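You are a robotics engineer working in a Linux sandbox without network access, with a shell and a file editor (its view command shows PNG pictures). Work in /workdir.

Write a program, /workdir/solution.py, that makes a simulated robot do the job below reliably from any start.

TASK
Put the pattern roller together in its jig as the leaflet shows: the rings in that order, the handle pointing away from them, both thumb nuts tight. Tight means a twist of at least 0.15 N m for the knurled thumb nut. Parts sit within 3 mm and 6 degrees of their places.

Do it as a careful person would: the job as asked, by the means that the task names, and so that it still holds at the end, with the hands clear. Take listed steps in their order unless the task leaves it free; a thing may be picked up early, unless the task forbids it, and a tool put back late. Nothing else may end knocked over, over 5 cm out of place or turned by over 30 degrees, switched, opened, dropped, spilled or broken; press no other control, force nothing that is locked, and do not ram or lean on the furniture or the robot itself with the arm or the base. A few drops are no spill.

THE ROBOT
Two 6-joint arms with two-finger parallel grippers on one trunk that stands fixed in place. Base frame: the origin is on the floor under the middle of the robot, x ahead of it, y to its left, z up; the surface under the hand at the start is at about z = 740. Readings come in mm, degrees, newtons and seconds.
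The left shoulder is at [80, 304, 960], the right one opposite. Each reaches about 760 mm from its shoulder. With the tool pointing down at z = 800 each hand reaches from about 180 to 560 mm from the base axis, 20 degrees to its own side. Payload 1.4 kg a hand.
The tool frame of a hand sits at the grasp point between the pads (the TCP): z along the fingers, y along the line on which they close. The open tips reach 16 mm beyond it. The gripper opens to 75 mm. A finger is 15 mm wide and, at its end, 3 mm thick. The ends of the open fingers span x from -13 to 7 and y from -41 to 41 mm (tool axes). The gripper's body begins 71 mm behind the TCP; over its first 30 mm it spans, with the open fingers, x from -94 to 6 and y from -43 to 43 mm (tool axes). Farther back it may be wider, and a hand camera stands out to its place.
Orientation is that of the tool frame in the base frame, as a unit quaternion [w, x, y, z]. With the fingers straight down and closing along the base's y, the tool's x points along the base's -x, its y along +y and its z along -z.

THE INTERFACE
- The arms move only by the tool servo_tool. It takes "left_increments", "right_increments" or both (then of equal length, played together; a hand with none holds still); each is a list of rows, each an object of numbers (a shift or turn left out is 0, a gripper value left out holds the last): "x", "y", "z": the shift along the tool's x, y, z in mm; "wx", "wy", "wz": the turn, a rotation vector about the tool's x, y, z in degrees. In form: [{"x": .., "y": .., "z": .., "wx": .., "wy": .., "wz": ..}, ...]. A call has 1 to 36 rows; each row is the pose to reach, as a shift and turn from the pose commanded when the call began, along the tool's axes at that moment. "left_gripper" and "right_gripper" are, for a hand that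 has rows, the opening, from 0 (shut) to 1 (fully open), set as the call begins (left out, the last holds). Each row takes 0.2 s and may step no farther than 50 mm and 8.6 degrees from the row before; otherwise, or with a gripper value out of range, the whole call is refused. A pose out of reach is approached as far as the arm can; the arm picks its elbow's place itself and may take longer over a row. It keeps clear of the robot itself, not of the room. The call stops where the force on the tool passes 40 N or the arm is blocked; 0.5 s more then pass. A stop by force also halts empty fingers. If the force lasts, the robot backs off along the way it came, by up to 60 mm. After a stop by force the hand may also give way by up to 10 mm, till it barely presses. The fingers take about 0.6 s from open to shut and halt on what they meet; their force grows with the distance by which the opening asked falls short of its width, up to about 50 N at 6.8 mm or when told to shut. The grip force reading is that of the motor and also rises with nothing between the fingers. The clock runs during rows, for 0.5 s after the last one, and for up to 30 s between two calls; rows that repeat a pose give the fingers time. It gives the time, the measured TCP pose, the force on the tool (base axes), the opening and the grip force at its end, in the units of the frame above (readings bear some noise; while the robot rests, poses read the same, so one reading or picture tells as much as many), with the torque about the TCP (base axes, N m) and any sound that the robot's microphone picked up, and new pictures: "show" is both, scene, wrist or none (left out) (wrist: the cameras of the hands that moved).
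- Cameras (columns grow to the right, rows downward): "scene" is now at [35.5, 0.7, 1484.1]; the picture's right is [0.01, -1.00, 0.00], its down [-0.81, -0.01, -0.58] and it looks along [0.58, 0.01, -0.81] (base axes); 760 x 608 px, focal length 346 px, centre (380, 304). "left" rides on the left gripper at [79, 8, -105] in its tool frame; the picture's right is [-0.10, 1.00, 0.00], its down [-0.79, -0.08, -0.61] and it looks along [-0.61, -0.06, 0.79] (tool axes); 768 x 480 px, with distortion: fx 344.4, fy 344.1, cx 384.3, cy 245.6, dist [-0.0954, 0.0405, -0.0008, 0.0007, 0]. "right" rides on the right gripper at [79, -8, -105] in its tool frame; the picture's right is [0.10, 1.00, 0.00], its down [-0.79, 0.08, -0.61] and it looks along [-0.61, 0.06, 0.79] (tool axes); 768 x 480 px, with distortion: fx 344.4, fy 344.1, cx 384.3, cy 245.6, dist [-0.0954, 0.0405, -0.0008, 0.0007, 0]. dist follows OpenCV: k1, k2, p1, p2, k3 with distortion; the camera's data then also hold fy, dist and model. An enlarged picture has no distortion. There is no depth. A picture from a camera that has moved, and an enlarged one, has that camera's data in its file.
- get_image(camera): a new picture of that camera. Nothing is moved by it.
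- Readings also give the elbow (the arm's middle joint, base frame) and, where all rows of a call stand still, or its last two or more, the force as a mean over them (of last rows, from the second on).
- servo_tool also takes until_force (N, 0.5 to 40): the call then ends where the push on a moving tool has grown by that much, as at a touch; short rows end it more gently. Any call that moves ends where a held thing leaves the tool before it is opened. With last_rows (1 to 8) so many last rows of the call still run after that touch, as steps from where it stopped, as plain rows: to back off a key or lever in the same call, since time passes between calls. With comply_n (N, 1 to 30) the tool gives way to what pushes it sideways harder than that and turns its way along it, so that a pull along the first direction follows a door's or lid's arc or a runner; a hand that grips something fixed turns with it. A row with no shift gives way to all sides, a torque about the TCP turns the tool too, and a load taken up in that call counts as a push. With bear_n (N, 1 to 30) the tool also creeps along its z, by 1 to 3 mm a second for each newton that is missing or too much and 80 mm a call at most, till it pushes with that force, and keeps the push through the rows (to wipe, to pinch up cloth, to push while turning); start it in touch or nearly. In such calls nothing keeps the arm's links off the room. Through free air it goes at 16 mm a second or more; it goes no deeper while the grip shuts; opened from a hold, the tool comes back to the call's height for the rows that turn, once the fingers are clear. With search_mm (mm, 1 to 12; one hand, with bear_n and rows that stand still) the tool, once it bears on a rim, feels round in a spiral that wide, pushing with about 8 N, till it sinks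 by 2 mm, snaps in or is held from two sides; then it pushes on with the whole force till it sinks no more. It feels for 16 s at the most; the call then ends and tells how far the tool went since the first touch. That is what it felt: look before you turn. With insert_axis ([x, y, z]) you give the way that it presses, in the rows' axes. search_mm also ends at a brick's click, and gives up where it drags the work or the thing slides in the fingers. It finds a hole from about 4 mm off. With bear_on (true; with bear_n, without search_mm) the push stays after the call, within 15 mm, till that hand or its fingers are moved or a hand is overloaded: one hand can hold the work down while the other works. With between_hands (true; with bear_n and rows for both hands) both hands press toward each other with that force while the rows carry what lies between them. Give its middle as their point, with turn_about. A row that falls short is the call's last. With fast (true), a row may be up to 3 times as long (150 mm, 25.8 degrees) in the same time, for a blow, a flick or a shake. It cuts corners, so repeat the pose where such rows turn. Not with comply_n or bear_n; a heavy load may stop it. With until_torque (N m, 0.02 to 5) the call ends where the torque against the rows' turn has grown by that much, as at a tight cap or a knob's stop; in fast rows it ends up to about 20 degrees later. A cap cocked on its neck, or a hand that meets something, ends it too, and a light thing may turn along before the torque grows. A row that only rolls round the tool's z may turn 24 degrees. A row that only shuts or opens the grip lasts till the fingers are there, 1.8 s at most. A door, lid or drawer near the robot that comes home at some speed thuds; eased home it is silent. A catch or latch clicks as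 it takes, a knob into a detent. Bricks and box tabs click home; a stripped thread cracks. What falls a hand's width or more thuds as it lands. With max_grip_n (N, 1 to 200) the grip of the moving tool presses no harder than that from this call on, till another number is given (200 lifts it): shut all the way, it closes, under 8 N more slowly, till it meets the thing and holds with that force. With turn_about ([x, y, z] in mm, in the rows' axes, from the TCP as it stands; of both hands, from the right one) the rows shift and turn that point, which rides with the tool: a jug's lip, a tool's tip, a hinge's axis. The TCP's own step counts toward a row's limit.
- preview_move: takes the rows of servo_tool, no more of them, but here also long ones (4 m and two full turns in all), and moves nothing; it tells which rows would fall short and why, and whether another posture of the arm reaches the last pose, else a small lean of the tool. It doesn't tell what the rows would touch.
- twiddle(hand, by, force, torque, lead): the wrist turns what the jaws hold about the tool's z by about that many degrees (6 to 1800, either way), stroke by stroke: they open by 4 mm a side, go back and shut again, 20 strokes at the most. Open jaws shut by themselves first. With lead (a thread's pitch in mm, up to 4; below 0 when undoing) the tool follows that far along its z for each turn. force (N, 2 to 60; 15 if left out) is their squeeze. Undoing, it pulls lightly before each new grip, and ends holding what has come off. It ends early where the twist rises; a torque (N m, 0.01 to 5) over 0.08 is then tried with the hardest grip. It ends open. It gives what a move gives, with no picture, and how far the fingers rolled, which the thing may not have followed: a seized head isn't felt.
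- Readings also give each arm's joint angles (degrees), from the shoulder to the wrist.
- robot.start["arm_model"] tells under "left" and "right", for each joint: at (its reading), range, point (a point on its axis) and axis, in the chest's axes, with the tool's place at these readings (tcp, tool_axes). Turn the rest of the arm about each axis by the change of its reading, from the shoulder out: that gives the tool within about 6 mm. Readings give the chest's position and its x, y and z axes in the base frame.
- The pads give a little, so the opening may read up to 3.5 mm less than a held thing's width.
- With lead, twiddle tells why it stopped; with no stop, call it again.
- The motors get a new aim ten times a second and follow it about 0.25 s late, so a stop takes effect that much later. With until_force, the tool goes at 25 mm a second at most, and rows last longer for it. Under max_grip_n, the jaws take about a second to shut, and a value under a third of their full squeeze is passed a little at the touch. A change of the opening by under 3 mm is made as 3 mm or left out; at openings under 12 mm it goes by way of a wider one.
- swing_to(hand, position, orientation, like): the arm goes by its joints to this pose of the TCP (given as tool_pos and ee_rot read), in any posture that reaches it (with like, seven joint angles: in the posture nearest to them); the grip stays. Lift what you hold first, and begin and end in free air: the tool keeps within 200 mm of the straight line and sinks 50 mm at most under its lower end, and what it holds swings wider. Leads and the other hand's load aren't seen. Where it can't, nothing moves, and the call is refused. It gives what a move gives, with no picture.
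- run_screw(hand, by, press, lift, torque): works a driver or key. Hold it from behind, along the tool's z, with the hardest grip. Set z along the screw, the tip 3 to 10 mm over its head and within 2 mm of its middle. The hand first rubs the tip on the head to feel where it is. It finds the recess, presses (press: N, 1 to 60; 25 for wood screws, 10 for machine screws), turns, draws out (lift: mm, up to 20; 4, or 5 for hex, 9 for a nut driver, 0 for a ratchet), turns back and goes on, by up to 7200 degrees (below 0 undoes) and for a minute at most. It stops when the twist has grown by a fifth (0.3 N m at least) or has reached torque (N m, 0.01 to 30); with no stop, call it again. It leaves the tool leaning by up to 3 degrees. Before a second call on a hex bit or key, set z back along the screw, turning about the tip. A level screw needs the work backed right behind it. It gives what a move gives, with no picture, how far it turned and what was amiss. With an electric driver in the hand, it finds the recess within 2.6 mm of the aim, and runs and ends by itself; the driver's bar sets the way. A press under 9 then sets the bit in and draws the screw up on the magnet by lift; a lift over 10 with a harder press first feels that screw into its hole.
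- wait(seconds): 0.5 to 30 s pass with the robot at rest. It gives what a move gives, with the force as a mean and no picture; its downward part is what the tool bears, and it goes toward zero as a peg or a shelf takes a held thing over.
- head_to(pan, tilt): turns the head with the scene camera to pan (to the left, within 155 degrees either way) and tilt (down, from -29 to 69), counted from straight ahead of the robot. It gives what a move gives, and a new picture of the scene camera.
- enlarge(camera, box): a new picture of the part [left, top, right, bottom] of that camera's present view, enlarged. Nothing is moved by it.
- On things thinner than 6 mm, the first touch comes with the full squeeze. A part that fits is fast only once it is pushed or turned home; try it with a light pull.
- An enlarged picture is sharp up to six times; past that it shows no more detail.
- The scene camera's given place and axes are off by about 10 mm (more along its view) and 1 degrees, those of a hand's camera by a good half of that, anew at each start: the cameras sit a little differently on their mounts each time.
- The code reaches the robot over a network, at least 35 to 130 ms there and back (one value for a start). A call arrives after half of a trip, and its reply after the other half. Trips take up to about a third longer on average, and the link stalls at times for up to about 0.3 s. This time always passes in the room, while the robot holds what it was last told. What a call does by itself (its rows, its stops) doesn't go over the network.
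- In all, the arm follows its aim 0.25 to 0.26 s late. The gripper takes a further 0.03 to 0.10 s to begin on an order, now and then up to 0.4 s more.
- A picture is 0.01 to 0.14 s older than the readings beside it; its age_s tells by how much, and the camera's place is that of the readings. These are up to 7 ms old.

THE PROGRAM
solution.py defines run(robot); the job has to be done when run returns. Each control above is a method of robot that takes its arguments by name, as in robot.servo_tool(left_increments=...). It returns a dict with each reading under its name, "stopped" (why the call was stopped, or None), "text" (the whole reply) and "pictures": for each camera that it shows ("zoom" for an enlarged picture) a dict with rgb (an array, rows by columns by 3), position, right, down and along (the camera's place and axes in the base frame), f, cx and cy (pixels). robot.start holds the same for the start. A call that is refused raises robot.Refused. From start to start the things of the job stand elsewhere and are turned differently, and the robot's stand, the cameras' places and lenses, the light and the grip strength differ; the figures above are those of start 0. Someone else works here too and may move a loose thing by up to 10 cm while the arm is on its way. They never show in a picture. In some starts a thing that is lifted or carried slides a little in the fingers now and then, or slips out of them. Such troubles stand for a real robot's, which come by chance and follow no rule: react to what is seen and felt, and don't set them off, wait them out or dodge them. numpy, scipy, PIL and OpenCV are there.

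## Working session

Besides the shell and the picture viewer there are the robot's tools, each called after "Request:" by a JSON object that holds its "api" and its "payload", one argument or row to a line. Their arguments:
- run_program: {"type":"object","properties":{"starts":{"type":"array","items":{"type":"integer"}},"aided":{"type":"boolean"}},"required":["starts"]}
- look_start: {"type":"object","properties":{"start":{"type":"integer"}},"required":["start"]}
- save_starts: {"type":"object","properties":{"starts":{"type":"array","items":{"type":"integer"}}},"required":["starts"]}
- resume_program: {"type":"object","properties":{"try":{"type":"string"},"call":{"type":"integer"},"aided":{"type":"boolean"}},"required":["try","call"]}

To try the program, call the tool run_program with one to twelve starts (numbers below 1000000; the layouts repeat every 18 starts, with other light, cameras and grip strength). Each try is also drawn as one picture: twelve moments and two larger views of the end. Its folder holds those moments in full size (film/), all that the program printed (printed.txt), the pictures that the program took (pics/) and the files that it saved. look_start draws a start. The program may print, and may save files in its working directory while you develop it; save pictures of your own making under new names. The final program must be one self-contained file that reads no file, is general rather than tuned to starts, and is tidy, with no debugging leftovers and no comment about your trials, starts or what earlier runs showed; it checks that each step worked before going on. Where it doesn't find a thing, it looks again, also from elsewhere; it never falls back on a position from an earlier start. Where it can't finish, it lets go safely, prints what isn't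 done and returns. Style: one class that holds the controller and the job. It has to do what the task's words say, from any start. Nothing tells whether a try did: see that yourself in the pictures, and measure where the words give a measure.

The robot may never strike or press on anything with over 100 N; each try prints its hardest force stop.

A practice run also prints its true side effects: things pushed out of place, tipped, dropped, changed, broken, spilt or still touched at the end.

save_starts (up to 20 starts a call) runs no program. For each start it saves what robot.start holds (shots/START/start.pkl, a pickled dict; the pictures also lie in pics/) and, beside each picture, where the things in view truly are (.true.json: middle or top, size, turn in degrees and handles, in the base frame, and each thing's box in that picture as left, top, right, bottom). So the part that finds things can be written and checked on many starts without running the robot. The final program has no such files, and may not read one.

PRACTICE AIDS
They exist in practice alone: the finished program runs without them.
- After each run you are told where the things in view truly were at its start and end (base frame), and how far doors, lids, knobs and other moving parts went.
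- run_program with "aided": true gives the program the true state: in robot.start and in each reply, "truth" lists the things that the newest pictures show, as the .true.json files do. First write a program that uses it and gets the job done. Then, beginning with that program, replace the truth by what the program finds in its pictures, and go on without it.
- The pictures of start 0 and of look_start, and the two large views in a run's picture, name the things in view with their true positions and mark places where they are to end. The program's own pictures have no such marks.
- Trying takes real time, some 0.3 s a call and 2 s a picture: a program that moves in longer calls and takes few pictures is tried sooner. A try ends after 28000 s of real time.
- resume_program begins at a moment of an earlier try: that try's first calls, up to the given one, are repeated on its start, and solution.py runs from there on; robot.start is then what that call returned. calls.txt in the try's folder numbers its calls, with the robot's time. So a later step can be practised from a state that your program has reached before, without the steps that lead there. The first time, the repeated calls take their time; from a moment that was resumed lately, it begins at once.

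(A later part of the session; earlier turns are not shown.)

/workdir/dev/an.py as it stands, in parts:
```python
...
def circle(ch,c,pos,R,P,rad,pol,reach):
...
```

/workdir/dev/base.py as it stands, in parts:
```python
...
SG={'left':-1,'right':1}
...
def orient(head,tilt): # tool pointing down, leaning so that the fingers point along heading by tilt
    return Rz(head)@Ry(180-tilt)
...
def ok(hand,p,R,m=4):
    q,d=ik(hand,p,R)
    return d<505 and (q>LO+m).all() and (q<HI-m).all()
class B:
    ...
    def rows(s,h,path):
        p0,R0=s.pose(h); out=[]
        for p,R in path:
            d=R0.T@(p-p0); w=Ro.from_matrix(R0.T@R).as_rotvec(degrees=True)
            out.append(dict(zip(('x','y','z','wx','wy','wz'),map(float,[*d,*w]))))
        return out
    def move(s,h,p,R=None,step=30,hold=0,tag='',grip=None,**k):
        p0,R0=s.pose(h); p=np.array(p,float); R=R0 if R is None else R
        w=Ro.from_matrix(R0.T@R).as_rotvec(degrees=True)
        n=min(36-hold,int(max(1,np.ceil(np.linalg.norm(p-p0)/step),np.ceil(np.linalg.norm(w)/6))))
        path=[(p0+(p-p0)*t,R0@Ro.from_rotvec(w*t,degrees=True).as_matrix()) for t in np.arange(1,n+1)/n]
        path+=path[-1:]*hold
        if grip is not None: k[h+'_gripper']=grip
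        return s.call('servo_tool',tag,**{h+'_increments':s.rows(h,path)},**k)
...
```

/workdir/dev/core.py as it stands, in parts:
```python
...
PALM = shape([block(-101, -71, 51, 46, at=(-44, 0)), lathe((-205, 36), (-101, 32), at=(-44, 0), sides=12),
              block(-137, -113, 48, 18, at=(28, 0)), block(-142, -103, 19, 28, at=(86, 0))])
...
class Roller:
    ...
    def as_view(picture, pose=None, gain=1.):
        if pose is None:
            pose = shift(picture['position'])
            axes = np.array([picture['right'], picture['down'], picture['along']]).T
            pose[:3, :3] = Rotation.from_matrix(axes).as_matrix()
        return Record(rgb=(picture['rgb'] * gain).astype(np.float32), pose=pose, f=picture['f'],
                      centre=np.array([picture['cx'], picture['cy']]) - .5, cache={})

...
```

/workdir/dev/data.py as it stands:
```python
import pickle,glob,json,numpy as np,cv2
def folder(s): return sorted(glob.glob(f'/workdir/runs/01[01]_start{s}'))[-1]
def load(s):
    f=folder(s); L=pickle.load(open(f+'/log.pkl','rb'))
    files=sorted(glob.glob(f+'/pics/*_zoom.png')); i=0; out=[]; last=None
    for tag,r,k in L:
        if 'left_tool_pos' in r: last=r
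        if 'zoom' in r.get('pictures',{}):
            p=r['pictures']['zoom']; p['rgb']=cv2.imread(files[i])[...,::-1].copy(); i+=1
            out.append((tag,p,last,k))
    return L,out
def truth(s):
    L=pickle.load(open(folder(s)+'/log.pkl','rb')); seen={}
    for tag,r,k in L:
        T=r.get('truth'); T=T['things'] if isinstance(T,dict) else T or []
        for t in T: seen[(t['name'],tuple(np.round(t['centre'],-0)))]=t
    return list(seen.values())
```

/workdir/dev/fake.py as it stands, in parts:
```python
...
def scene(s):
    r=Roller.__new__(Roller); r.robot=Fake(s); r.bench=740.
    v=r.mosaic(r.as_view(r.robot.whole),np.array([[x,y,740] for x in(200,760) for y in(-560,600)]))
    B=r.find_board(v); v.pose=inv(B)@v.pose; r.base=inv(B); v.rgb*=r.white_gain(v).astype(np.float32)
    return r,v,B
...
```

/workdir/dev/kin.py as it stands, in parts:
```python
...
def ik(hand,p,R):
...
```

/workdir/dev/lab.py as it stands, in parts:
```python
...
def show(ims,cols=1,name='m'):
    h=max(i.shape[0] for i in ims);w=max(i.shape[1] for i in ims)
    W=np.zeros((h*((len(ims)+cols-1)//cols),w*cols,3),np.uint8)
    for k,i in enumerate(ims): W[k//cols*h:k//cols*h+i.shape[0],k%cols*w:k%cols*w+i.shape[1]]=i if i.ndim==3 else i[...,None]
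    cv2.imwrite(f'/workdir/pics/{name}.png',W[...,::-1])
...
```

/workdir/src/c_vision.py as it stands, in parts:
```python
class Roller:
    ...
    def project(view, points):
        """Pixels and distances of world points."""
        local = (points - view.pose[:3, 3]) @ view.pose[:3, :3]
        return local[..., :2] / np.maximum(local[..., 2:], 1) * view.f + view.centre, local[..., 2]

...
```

```bash
cd /workdir && cat > dev/x5.py <<'E'
def run(robot):
    b=B(robot); rng=np.random.default_rng(1); out=[]
    for h,y in (('left',450),('right',-450)): b.move(h,[230,y,1020],orient(0,0))
    for h in SG:
        s=-SG[h]
        b.move(h,[380,s*200,900],orient(0,20))
        n=0
        while n<450:
            p=np.array([rng.uniform(170,400),s*rng.uniform(-200,480),rng.choice([765,765,800,850,920])]); R=orient(s*rng.uniform(-120,90),rng.uniform(-35,50))
            if not ok(h,p,R,3): continue
            n+=1
            r=robot.preview_move(**{h+'_increments':b.rows(h,[(p,R)])})
            out.append((h,p,R,r['text']))
        b.move(h,[230,s*450,1020],orient(0,0))
    pickle.dump(out,open('prev.pkl','wb'))
E
cat dev/base.py dev/x5.py > solution.py; cd dev; python3 - <<'E'
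import data,numpy as np
for s in (18,19,20,21,22,27):
    T=data.truth(s); b=np.array([t for t in T if 'board' in t['name']][0]['centre'])
    print(s,[(t['name'],np.round(np.array(t['centre'])-b),t.get('size'),t.get('yaw'),t.get('tilt')) for t in T if not any(k in t['name'] for k in('ring','bush','sleeve','nut','plate','handle','board'))])
E
```

```text
18 [('roller frame', array([35., 20., 70.]), [76.0, 26.0, 142.0], -90.0, 0), ('teal t-shirt', array([ 194., -516.,   19.]), None, None, None)]
19 [('roller frame', array([35., 20., 70.]), [76.0, 26.0, 142.0], -90.0, 0)]
20 [('roller frame', array([35., 20., 70.]), [76.0, 26.0, 142.0], -90.0, 0)]
21 [('roller frame', array([35., 20., 70.]), [76.0, 26.0, 142.0], -90.0, 0), ('spotted cloth', array([197., 501.,   2.]), None, None, None)]
22 [('roller frame', array([35., 20., 70.]), [76.0, 26.0, 142.0], -90.0, 0)]
27 [('roller frame', array([35., 20., 70.]), [76.0, 26.0, 142.0], -90.0, 0)]
```

Request:
{"api": "run_program", "payload": {
  "starts": [3]
}}

```text
start 3: the program ran to its end; ended at 58 s after 906 calls; force stops 0; side effects: none; picture: runs/012_start3/film.png
truly, at the start (base frame, mm): white bush middle [441.0, 29.0, 756.0], turned -75.0 degrees; teal pattern ring middle [254.0, 181.0, 760.0], turned 116.0 degrees; yellow pattern ring middle [495.0, 71.0, 760.0], turned -155.0 degrees; pink pattern ring middle [408.0, 127.0, 760.0], turned -95.0 degrees; pink pattern ring middle [341.0, 11.0, 760.0], turned 104.0 degrees; teal pattern ring middle [528.0, 217.0, 760.0], turned -21.0 degrees; yellow pattern ring middle [216.0, 91.0, 754.0], turned -34.0 degrees; white bush middle [463.0, -57.0, 756.0], turned 107.0 degrees; black sleeve middle [454.0, -304.0, 774.0], turned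 -48.0 degrees; black sleeve middle [451.0, -345.0, 774.0], turned 144.0 degrees; wooden handle middle [491.0, -420.0, 764.0], turned 33.0 degrees; side plate middle [350.0, -280.0, 761.0], turned -87.0 degrees; knurled thumb nut middle [527.0, -184.0, 759.0], turned -56.0 degrees; knurled thumb nut middle [342.0, -202.0, 759.0], turned -131.0 degrees; roller frame middle [420.0, -60.0, 823.0], turned -90.0 degrees; roller project board middle [385.0, -80.0, 753.0], turned -90.0 degrees
truly, at the end (base frame, mm): white bush middle [441.0, 29.0, 756.0], turned -75.0 degrees; teal pattern ring middle [254.0, 181.0, 760.0], turned 116.0 degrees; yellow pattern ring middle [495.0, 71.0, 760.0], turned -155.0 degrees; pink pattern ring middle [408.0, 127.0, 760.0], turned -95.0 degrees; pink pattern ring middle [341.0, 11.0, 760.0], turned 104.0 degrees; teal pattern ring middle [528.0, 217.0, 760.0], turned -21.0 degrees; yellow pattern ring middle [216.0, 91.0, 754.0], turned -34.0 degrees; white bush middle [463.0, -57.0, 756.0], turned 107.0 degrees; black sleeve middle [454.0, -304.0, 774.0], turned -48.0 degrees; black sleeve middle [451.0, -345.0, 774.0], turned 144.0 degrees; wooden handle middle [491.0, -420.0, 764.0], turned 33.0 degrees; side plate middle [350.0, -280.0, 761.0], turned -87.0 degrees; knurled thumb nut middle [527.0, -184.0, 759.0], turned -56.0 degrees; knurled thumb nut middle [342.0, -202.0, 759.0], turned -131.0 degrees; spotted cloth middle [582.0, 421.0, 755.0], its own corners [[718.0, 491.0, 741.0], [503.0, 501.0, 741.0], [455.0, 343.0, 741.0], [698.0, 354.0, 742.0]], 38% lying open
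```

```bash
cd /workdir && python3 - <<'E'
import pickle,collections,re
o=pickle.load(open('runs/012_start3/prev.pkl','rb'))
c=collections.Counter(re.sub(r'[-\d.]+','#',t)[:260] for h,p,R,t in o)
for k,v in c.most_common(12): print(v,k)
E
```

```text
728 every row is in reach
54 right hand would fall short: row # (row #: the arm would meet the robot's body; short by # mm and # degrees; no clear posture reaches the last pose from here; it does with the tool turned by [#, #, #] degrees about the base axes)
49 left hand would fall short: row # (row #: the arm would meet the robot's body; short by # mm and # degrees; no clear posture reaches the last pose from here; it does with the tool turned by [#, #, #] degrees about the base axes)
41 right hand would fall short: row # (row #: the arm would meet the robot's body; short by # mm and # degrees; no clear posture reaches the last pose from here)
25 left hand would fall short: row # (row #: the arm would meet the robot's body; short by # mm and # degrees; no clear posture reaches the last pose from here)
2 right hand would fall short: row # (row #: the arm would meet the robot's body; short by # mm and # degrees; another posture of the arm reaches the last pose)
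1 left hand would fall short: row # (row #: the arm would meet the robot's body; short by # mm and # degrees; another posture of the arm reaches the last pose)
```

View /workdir/runs/012_start3/film/05_26s.png

```text
The path /workdir/runs/012_start3/film/05_26s.png does not exist. Please provide a valid path.
```

```bash
ls /workdir/runs/012_start3/film
```

```text
00_0s.png
01_7s.png
02_12s.png
03_17s.png
04_22s.png
05_27s.png
06_34s.png
07_39s.png
08_44s.png
09_49s.png
10_54s.png
11_58s.png
```

```bash
cd /workdir/dev && cat > t15.py <<'E'
from lab import *
import pickle,re
o=pickle.load(open('../runs/012_start3/prev.pkl','rb'))
pts=PALM.skin
im=np.full((700,1400,3),255,np.uint8)
A=[]
for h,p,R,t in o:
    P=pts@R.T+p; P[:,1]*=(1 if h=='left' else -1); bad='short' in t
    short=float(re.search(r'short by ([\d.]+)',t).group(1)) if bad else 0
    k=P[:,0].argmin(); A.append((*P[k],bad,short))
    if not bad:
        for x,y,z in P[P[:,0]<260]: im[int(700-(x+0)*2.5)%700,int(700-y*1.3)%1400]=(0,160,0) if z<900 else (150,200,255)
A=np.array(A)
for x,y,z,bad,short in A:
    if bad: cv2.circle(im,(int(700-y*1.3),int(700-x*2.5)),4,(255,0,0) if z<900 else (255,0,255),-1)
for x in range(0,281,40): cv2.putText(im,str(x),(0,int(700-x*2.5)),0,.5,(0,0,0)); 
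for y in range(-400,501,100): cv2.putText(im,str(y),(int(700-y*1.3),690),0,.5,(0,0,0))
show([im])
B=A[A[:,3]>0]; print(B[np.argsort(-B[:,0])][:25])
E
python3 t15.py
```

```text
[[ 173.03  131.79  900.76    1.      9.  ]
 [ 169.8    14.6   873.9     1.      5.  ]
 [ 161.49  247.19  907.7     1.      6.  ]
 [ 159.71  105.93  831.51    1.     11.  ]
 [ 159.14   98.2   857.09    1.     16.  ]
 [ 156.98 -137.8   830.19    1.     18.  ]
 [ 152.36   15.57  831.82    1.     39.  ]
 [ 152.07  310.06  868.5     1.     20.  ]
 [ 150.45  145.58  829.77    1.     36.  ]
 [ 149.68  320.45  870.14    1.      4.  ]
 [ 149.64  -49.64  879.07    1.      3.  ]
 [ 149.38  495.98  902.62    1.     22.  ]
 [ 148.45  175.67  985.63    1.      7.  ]
 [ 147.88  387.66  938.49    1.     24.  ]
 [ 147.25  312.6   832.5     1.      4.  ]
 [ 145.43  360.15  894.26    1.     10.  ]
 [ 145.08   93.33  917.6     1.     45.  ]
 [ 144.79    0.24  899.93    1.     14.  ]
 [ 144.68 -157.28  882.77    1.     89.  ]
 [ 144.66  256.28  882.25    1.     28.  ]
 [ 142.77  -90.6   876.68    1.     10.  ]
 [ 142.26  116.25  834.66    1.     48.  ]
 [ 141.13  181.68  824.22    1.      6.  ]
 [ 140.95 -263.44  940.46    1.     35.  ]
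 [ 139.16  258.27  929.54    1.     30.  ]]
```

View /workdir/pics/m.png

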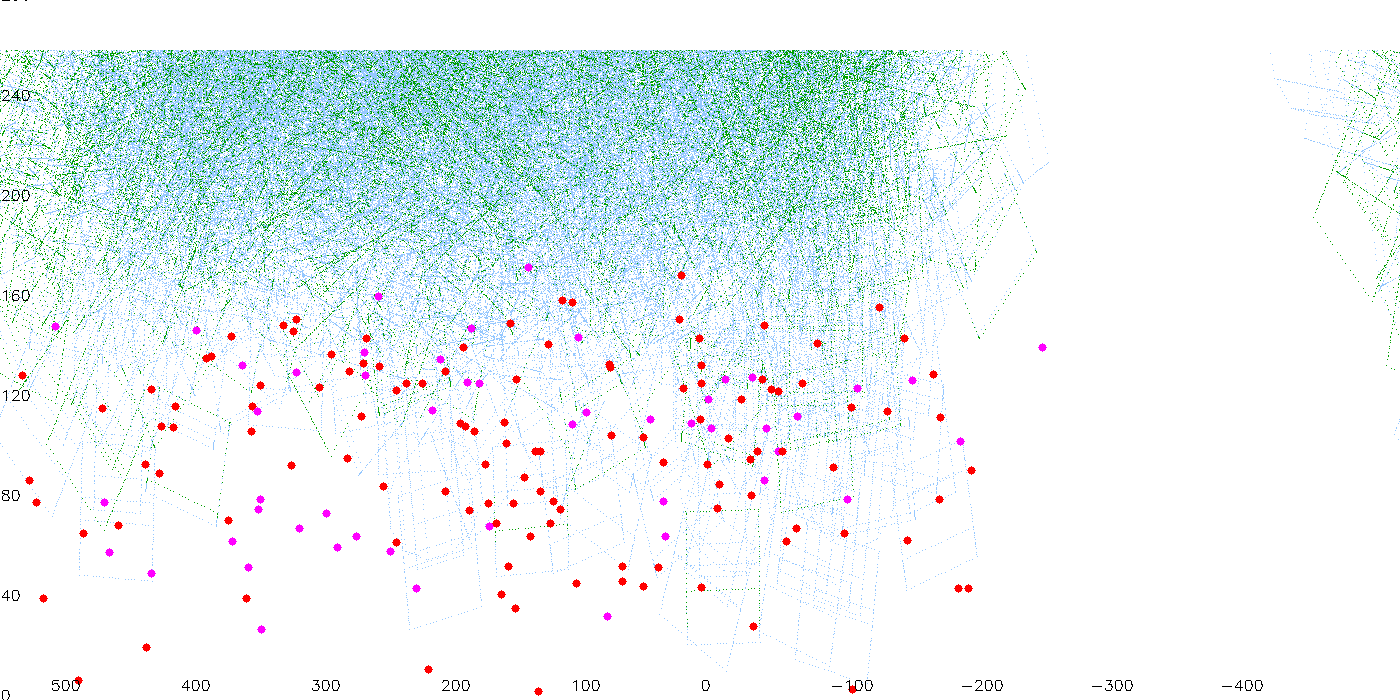

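View /workdir/runs/012_start3/film/05_27s.png

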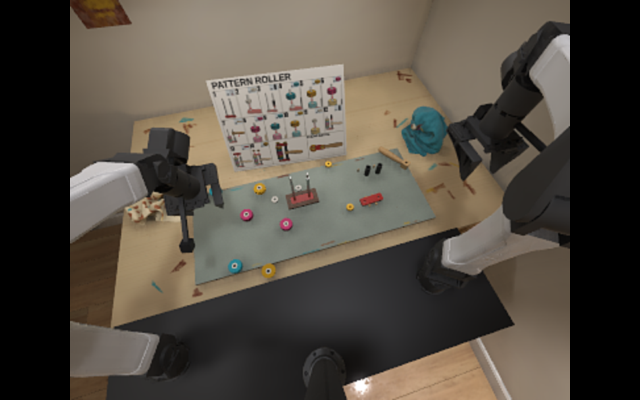

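```bash
cd /workdir/dev && cat > t15.py <<'E'
from lab import *
import pickle,re
o=pickle.load(open('../runs/012_start3/prev.pkl','rb'))
pts=PALM.skin
P=np.array([pts@R.T+p for h,p,R,t in o]); bad=np.array(['short' in t for h,p,R,t in o])
P[...,1]*=np.array([1 if h=='left' else -1 for h,p,R,t in o])[:,None]
for X in (140,150,160,170,180):
    print(X,[(Z,int((bad&~m).sum()),int((~bad&m).sum())) for Z in(900,920,940,960,1000) for m in [((P[...,0]<X)&(P[...,2]<Z)).any(1)]])
m=((P[...,0]<160)&(P[...,2]<940)).any(1)
import kin
for i in np.flatnonzero(bad&~m): h,p,R,t=o[i]; print(h,p,kin.ik(h,p,R)[0],P[i][P[i,:,0].argmin()],re.search(r'short by [\d.]+',t).group(0))
im=np.full((600,900,3),255,np.uint8)
for x,y,z in P[~bad].reshape(-1,3):
    if 0<x<300 and 800<z<1100: im[int((1100-z)*2),int(x*3)]=0
show([im])
E
python3 t15.py
```

```text
140 [(900, 51, 34), (920, 41, 46), (940, 35, 52), (960, 32, 62), (1000, 25, 84)]
150 [(900, 38, 48), (920, 26, 61), (940, 18, 69), (960, 15, 80), (1000, 10, 109)]
160 [(900, 28, 66), (920, 19, 84), (940, 12, 93), (960, 9, 105), (1000, 3, 137)]
170 [(900, 24, 88), (920, 12, 109), (940, 7, 126), (960, 4, 143), (1000, 1, 185)]
180 [(900, 19, 104), (920, 8, 132), (940, 5, 151), (960, 2, 165), (1000, 0, 216)]
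left [176.34 312.39 920.  ] [-31.45 -42.87 145.55  72.47  58.31 -80.83] [ 50.71 421.93 984.73] short by 20.0
left [181.38 263.38 920.  ] [ 19.53 -22.15 135.94  65.82  89.94  -8.08] [  74.5   287.69 1061.27] short by 6.0
left [172.53 234.65 920.  ] [-12.37 -28.64 144.88  70.76  72.91  67.35] [129.65 257.62 989.57] short by 7.0
left [173.54   5.84 850.  ] [ 50.11  17.51 122.43  40.84  68.74  87.87] [108.62  -9.22 984.08] short by 28.0
left [174.75 112.73 850.  ] [ 32.52   5.8  137.54  44.13  69.83  69.18] [110.19  97.84 984.27] short by 22.0
right [246.58 -84.06 800.  ] [ 55.69  20.78 123.91  34.32  88.54 -55.79] [169.8  14.6 873.9] short by 5.0
right [ 197.76 -135.77  850.  ] [ 54.99  26.31 111.74  64.41  93.93  -9.4 ] [148.45 175.67 985.63] short by 7.0
right [221.37 -25.93 765.  ] [ 61.44  33.07 114.24  29.57  88.99 -17.91] [173.03 131.79 900.76] short by 9.0
right [ 178.99 -324.04  920.  ] [ -36.38  -33.34  142.3    76.94   58.01 -101.04] [ 79.13 458.12 983.42] short by 23.0
right [ 204.36 -287.05  920.  ] [  4.85 -31.51 140.04  58.41  91.77   7.6 ] [  68.48  308.07 1034.32] short by 29.0
right [173.71  49.05 850.  ] [61.21 42.81 80.78 68.1  77.19 46.97] [ 99.56 -60.77 979.54] short by 13.0
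right [ 203.19 -264.98  765.  ] [-20.09  31.1  141.51  32.17  69.87  36.69] [161.49 247.19 907.7 ] short by 6.0
```

View /workdir/pics/m.png

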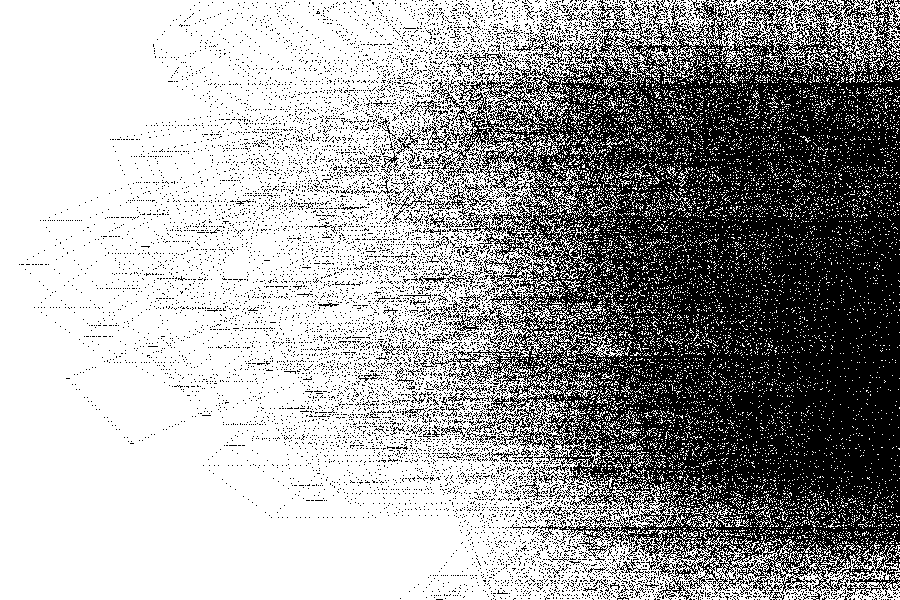

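```bash
cd /workdir/dev && cat > t15.py <<'E'
from lab import *
import pickle,re,itertools,kin
o=pickle.load(open('../runs/012_start3/prev.pkl','rb'))
pts=PALM.skin[::3]
P=np.array([pts@R.T+p for h,p,R,t in o]); bad=np.array(['short' in t for h,p,R,t in o])
D=np.hypot(P[...,0]-60,abs(P[...,1])-300); D0=np.hypot(P[...,0],P[...,1]); res=[]
for X,Z,Rr,Z2,R0 in itertools.product((150,160,170),(860,880,900,920),(90,105,120),(1000,1100),(70,110,130)):
    m=(((P[...,0]<X)&(P[...,2]<Z))|((D<Rr)&(P[...,2]<Z2))|(D0<R0)).any(1); res.append((int((bad&~m).sum()),int((~bad&m).sum()),X,Z,Rr,Z2,R0,m))
res.sort(key=lambda r:r[0]*3+r[1])
for r in res[:8]: print(r[:7])
m=res[0][7]
for i in np.flatnonzero(bad&~m): h,p,R,t=o[i]; print(h,p,kin.ik(h,p,R)[0],P[i][P[i,:,0].argmin()],re.search(r'short by [\d.]+',t).group(0))
E
python3 t15.py; cat > t16.py <<'E'
from fake import *
ims=[]
for s in (21,27,18):
    r,v,B=scene(s); w=r.as_view(r.robot.whole); w.pose=inv(B)@w.pose
    im=cv2.resize(w.rgb.astype(np.uint8),None,fx=2,fy=2)
    for x,z in((185,-12),(185+50,260)):
        for y in range(-300,301,20): cv2.circle(im,tuple((r.project(w,np.array([x,y,z]))[0]*2).astype(int)),2,(255,0,0),-1)
    ims.append(im[100:800,200:1320])
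show(ims[:2],1)
E
python3 t16.py
```

```text
(19, 67, 150, 920, 90, 1000, 70)
(18, 70, 150, 920, 90, 1100, 70)
(16, 76, 150, 920, 105, 1000, 70)
(12, 90, 160, 900, 90, 1000, 130)
(11, 93, 160, 900, 90, 1100, 130)
(12, 90, 160, 920, 90, 1000, 70)
(11, 93, 160, 920, 90, 1100, 70)
(17, 76, 160, 900, 90, 1000, 70)
left [294.2  326.25 765.  ] [ -6.8   11.08 149.49   3.04  85.48 -15.01] [150.62 326.46 870.14] short by 4.0
left [181.38 263.38 920.  ] [ 19.53 -22.15 135.94  65.82  89.94  -8.08] [  74.52  287.68 1057.62] short by 6.0
left [173.54   5.84 850.  ] [ 50.11  17.51 122.43  40.84  68.74  87.87] [108.62  -9.22 984.08] short by 28.0
left [215.24 178.64 765.  ] [ 36.52   4.37 157.65   4.08  79.03 -37.53] [152.35 308.99 865.01] short by 20.0
left [174.75 112.73 850.  ] [ 32.52   5.8  137.54  44.13  69.83  69.18] [110.19  97.84 984.27] short by 22.0
left [194.42  46.76 765.  ] [ 67.64  52.77  89.83  62.85  96.26 -12.91] [152.75  12.84 837.43] short by 39.0
left [189.69 107.22 765.  ] [ 25.33  20.61 162.49 -11.2   60.57 106.15] [150.45 145.58 829.77] short by 36.0
right [246.58 -84.06 800.  ] [ 55.69  20.78 123.91  34.32  88.54 -55.79] [169.84 -14.71 877.65] short by 5.0
right [180.56 118.16 800.  ] [58.82 45.01 93.35 40.54 63.71 92.49] [124.68 121.48 938.87] short by 26.0
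right [183.05 165.67 800.  ] [61.47 56.23 71.9  52.12 63.3  89.44] [127.94 163.28 939.2 ] short by 15.0
right [ 197.76 -135.77  850.  ] [ 54.99  26.31 111.74  64.41  93.93  -9.4 ] [ 148.45 -175.67  985.63] short by 7.0
right [221.37 -25.93 765.  ] [ 61.44  33.07 114.24  29.57  88.99 -17.91] [ 173.07 -131.58  897.11] short by 9.0
right [ 219.93 -161.5   765.  ] [ 41.43   9.52 150.54  12.93  77.67 -60.05] [159.34 -99.1  860.72] short by 16.0
right [ 194.28 -354.7   800.  ] [ 14.49  13.09 149.62  34.46 109.63 -47.37] [ 147.88 -387.66  938.49] short by 24.0
right [173.71  49.05 850.  ] [61.21 42.81 80.78 68.1  77.19 46.97] [ 99.56  60.77 979.54] short by 13.0
right [ 203.19 -264.98  765.  ] [-20.09  31.1  141.51  32.17  69.87  36.69] [ 161.49 -247.19  907.7 ] short by 6.0
right [229.37  28.94 765.  ] [ 70.68  58.4   73.48  64.09  99.88 -30.96] [156.98 137.8  830.19] short by 18.0
right [ 176.27 -197.97  800.  ] [  4.27  23.89 141.57  40.02  66.27  40.17] [ 136.18 -199.99  944.24] short by 25.0
right [ 238.56 -209.37  765.  ] [ 49.94  23.51 140.92  25.74 105.04 -55.32] [ 159.71 -105.93  831.51] short by 11.0
```

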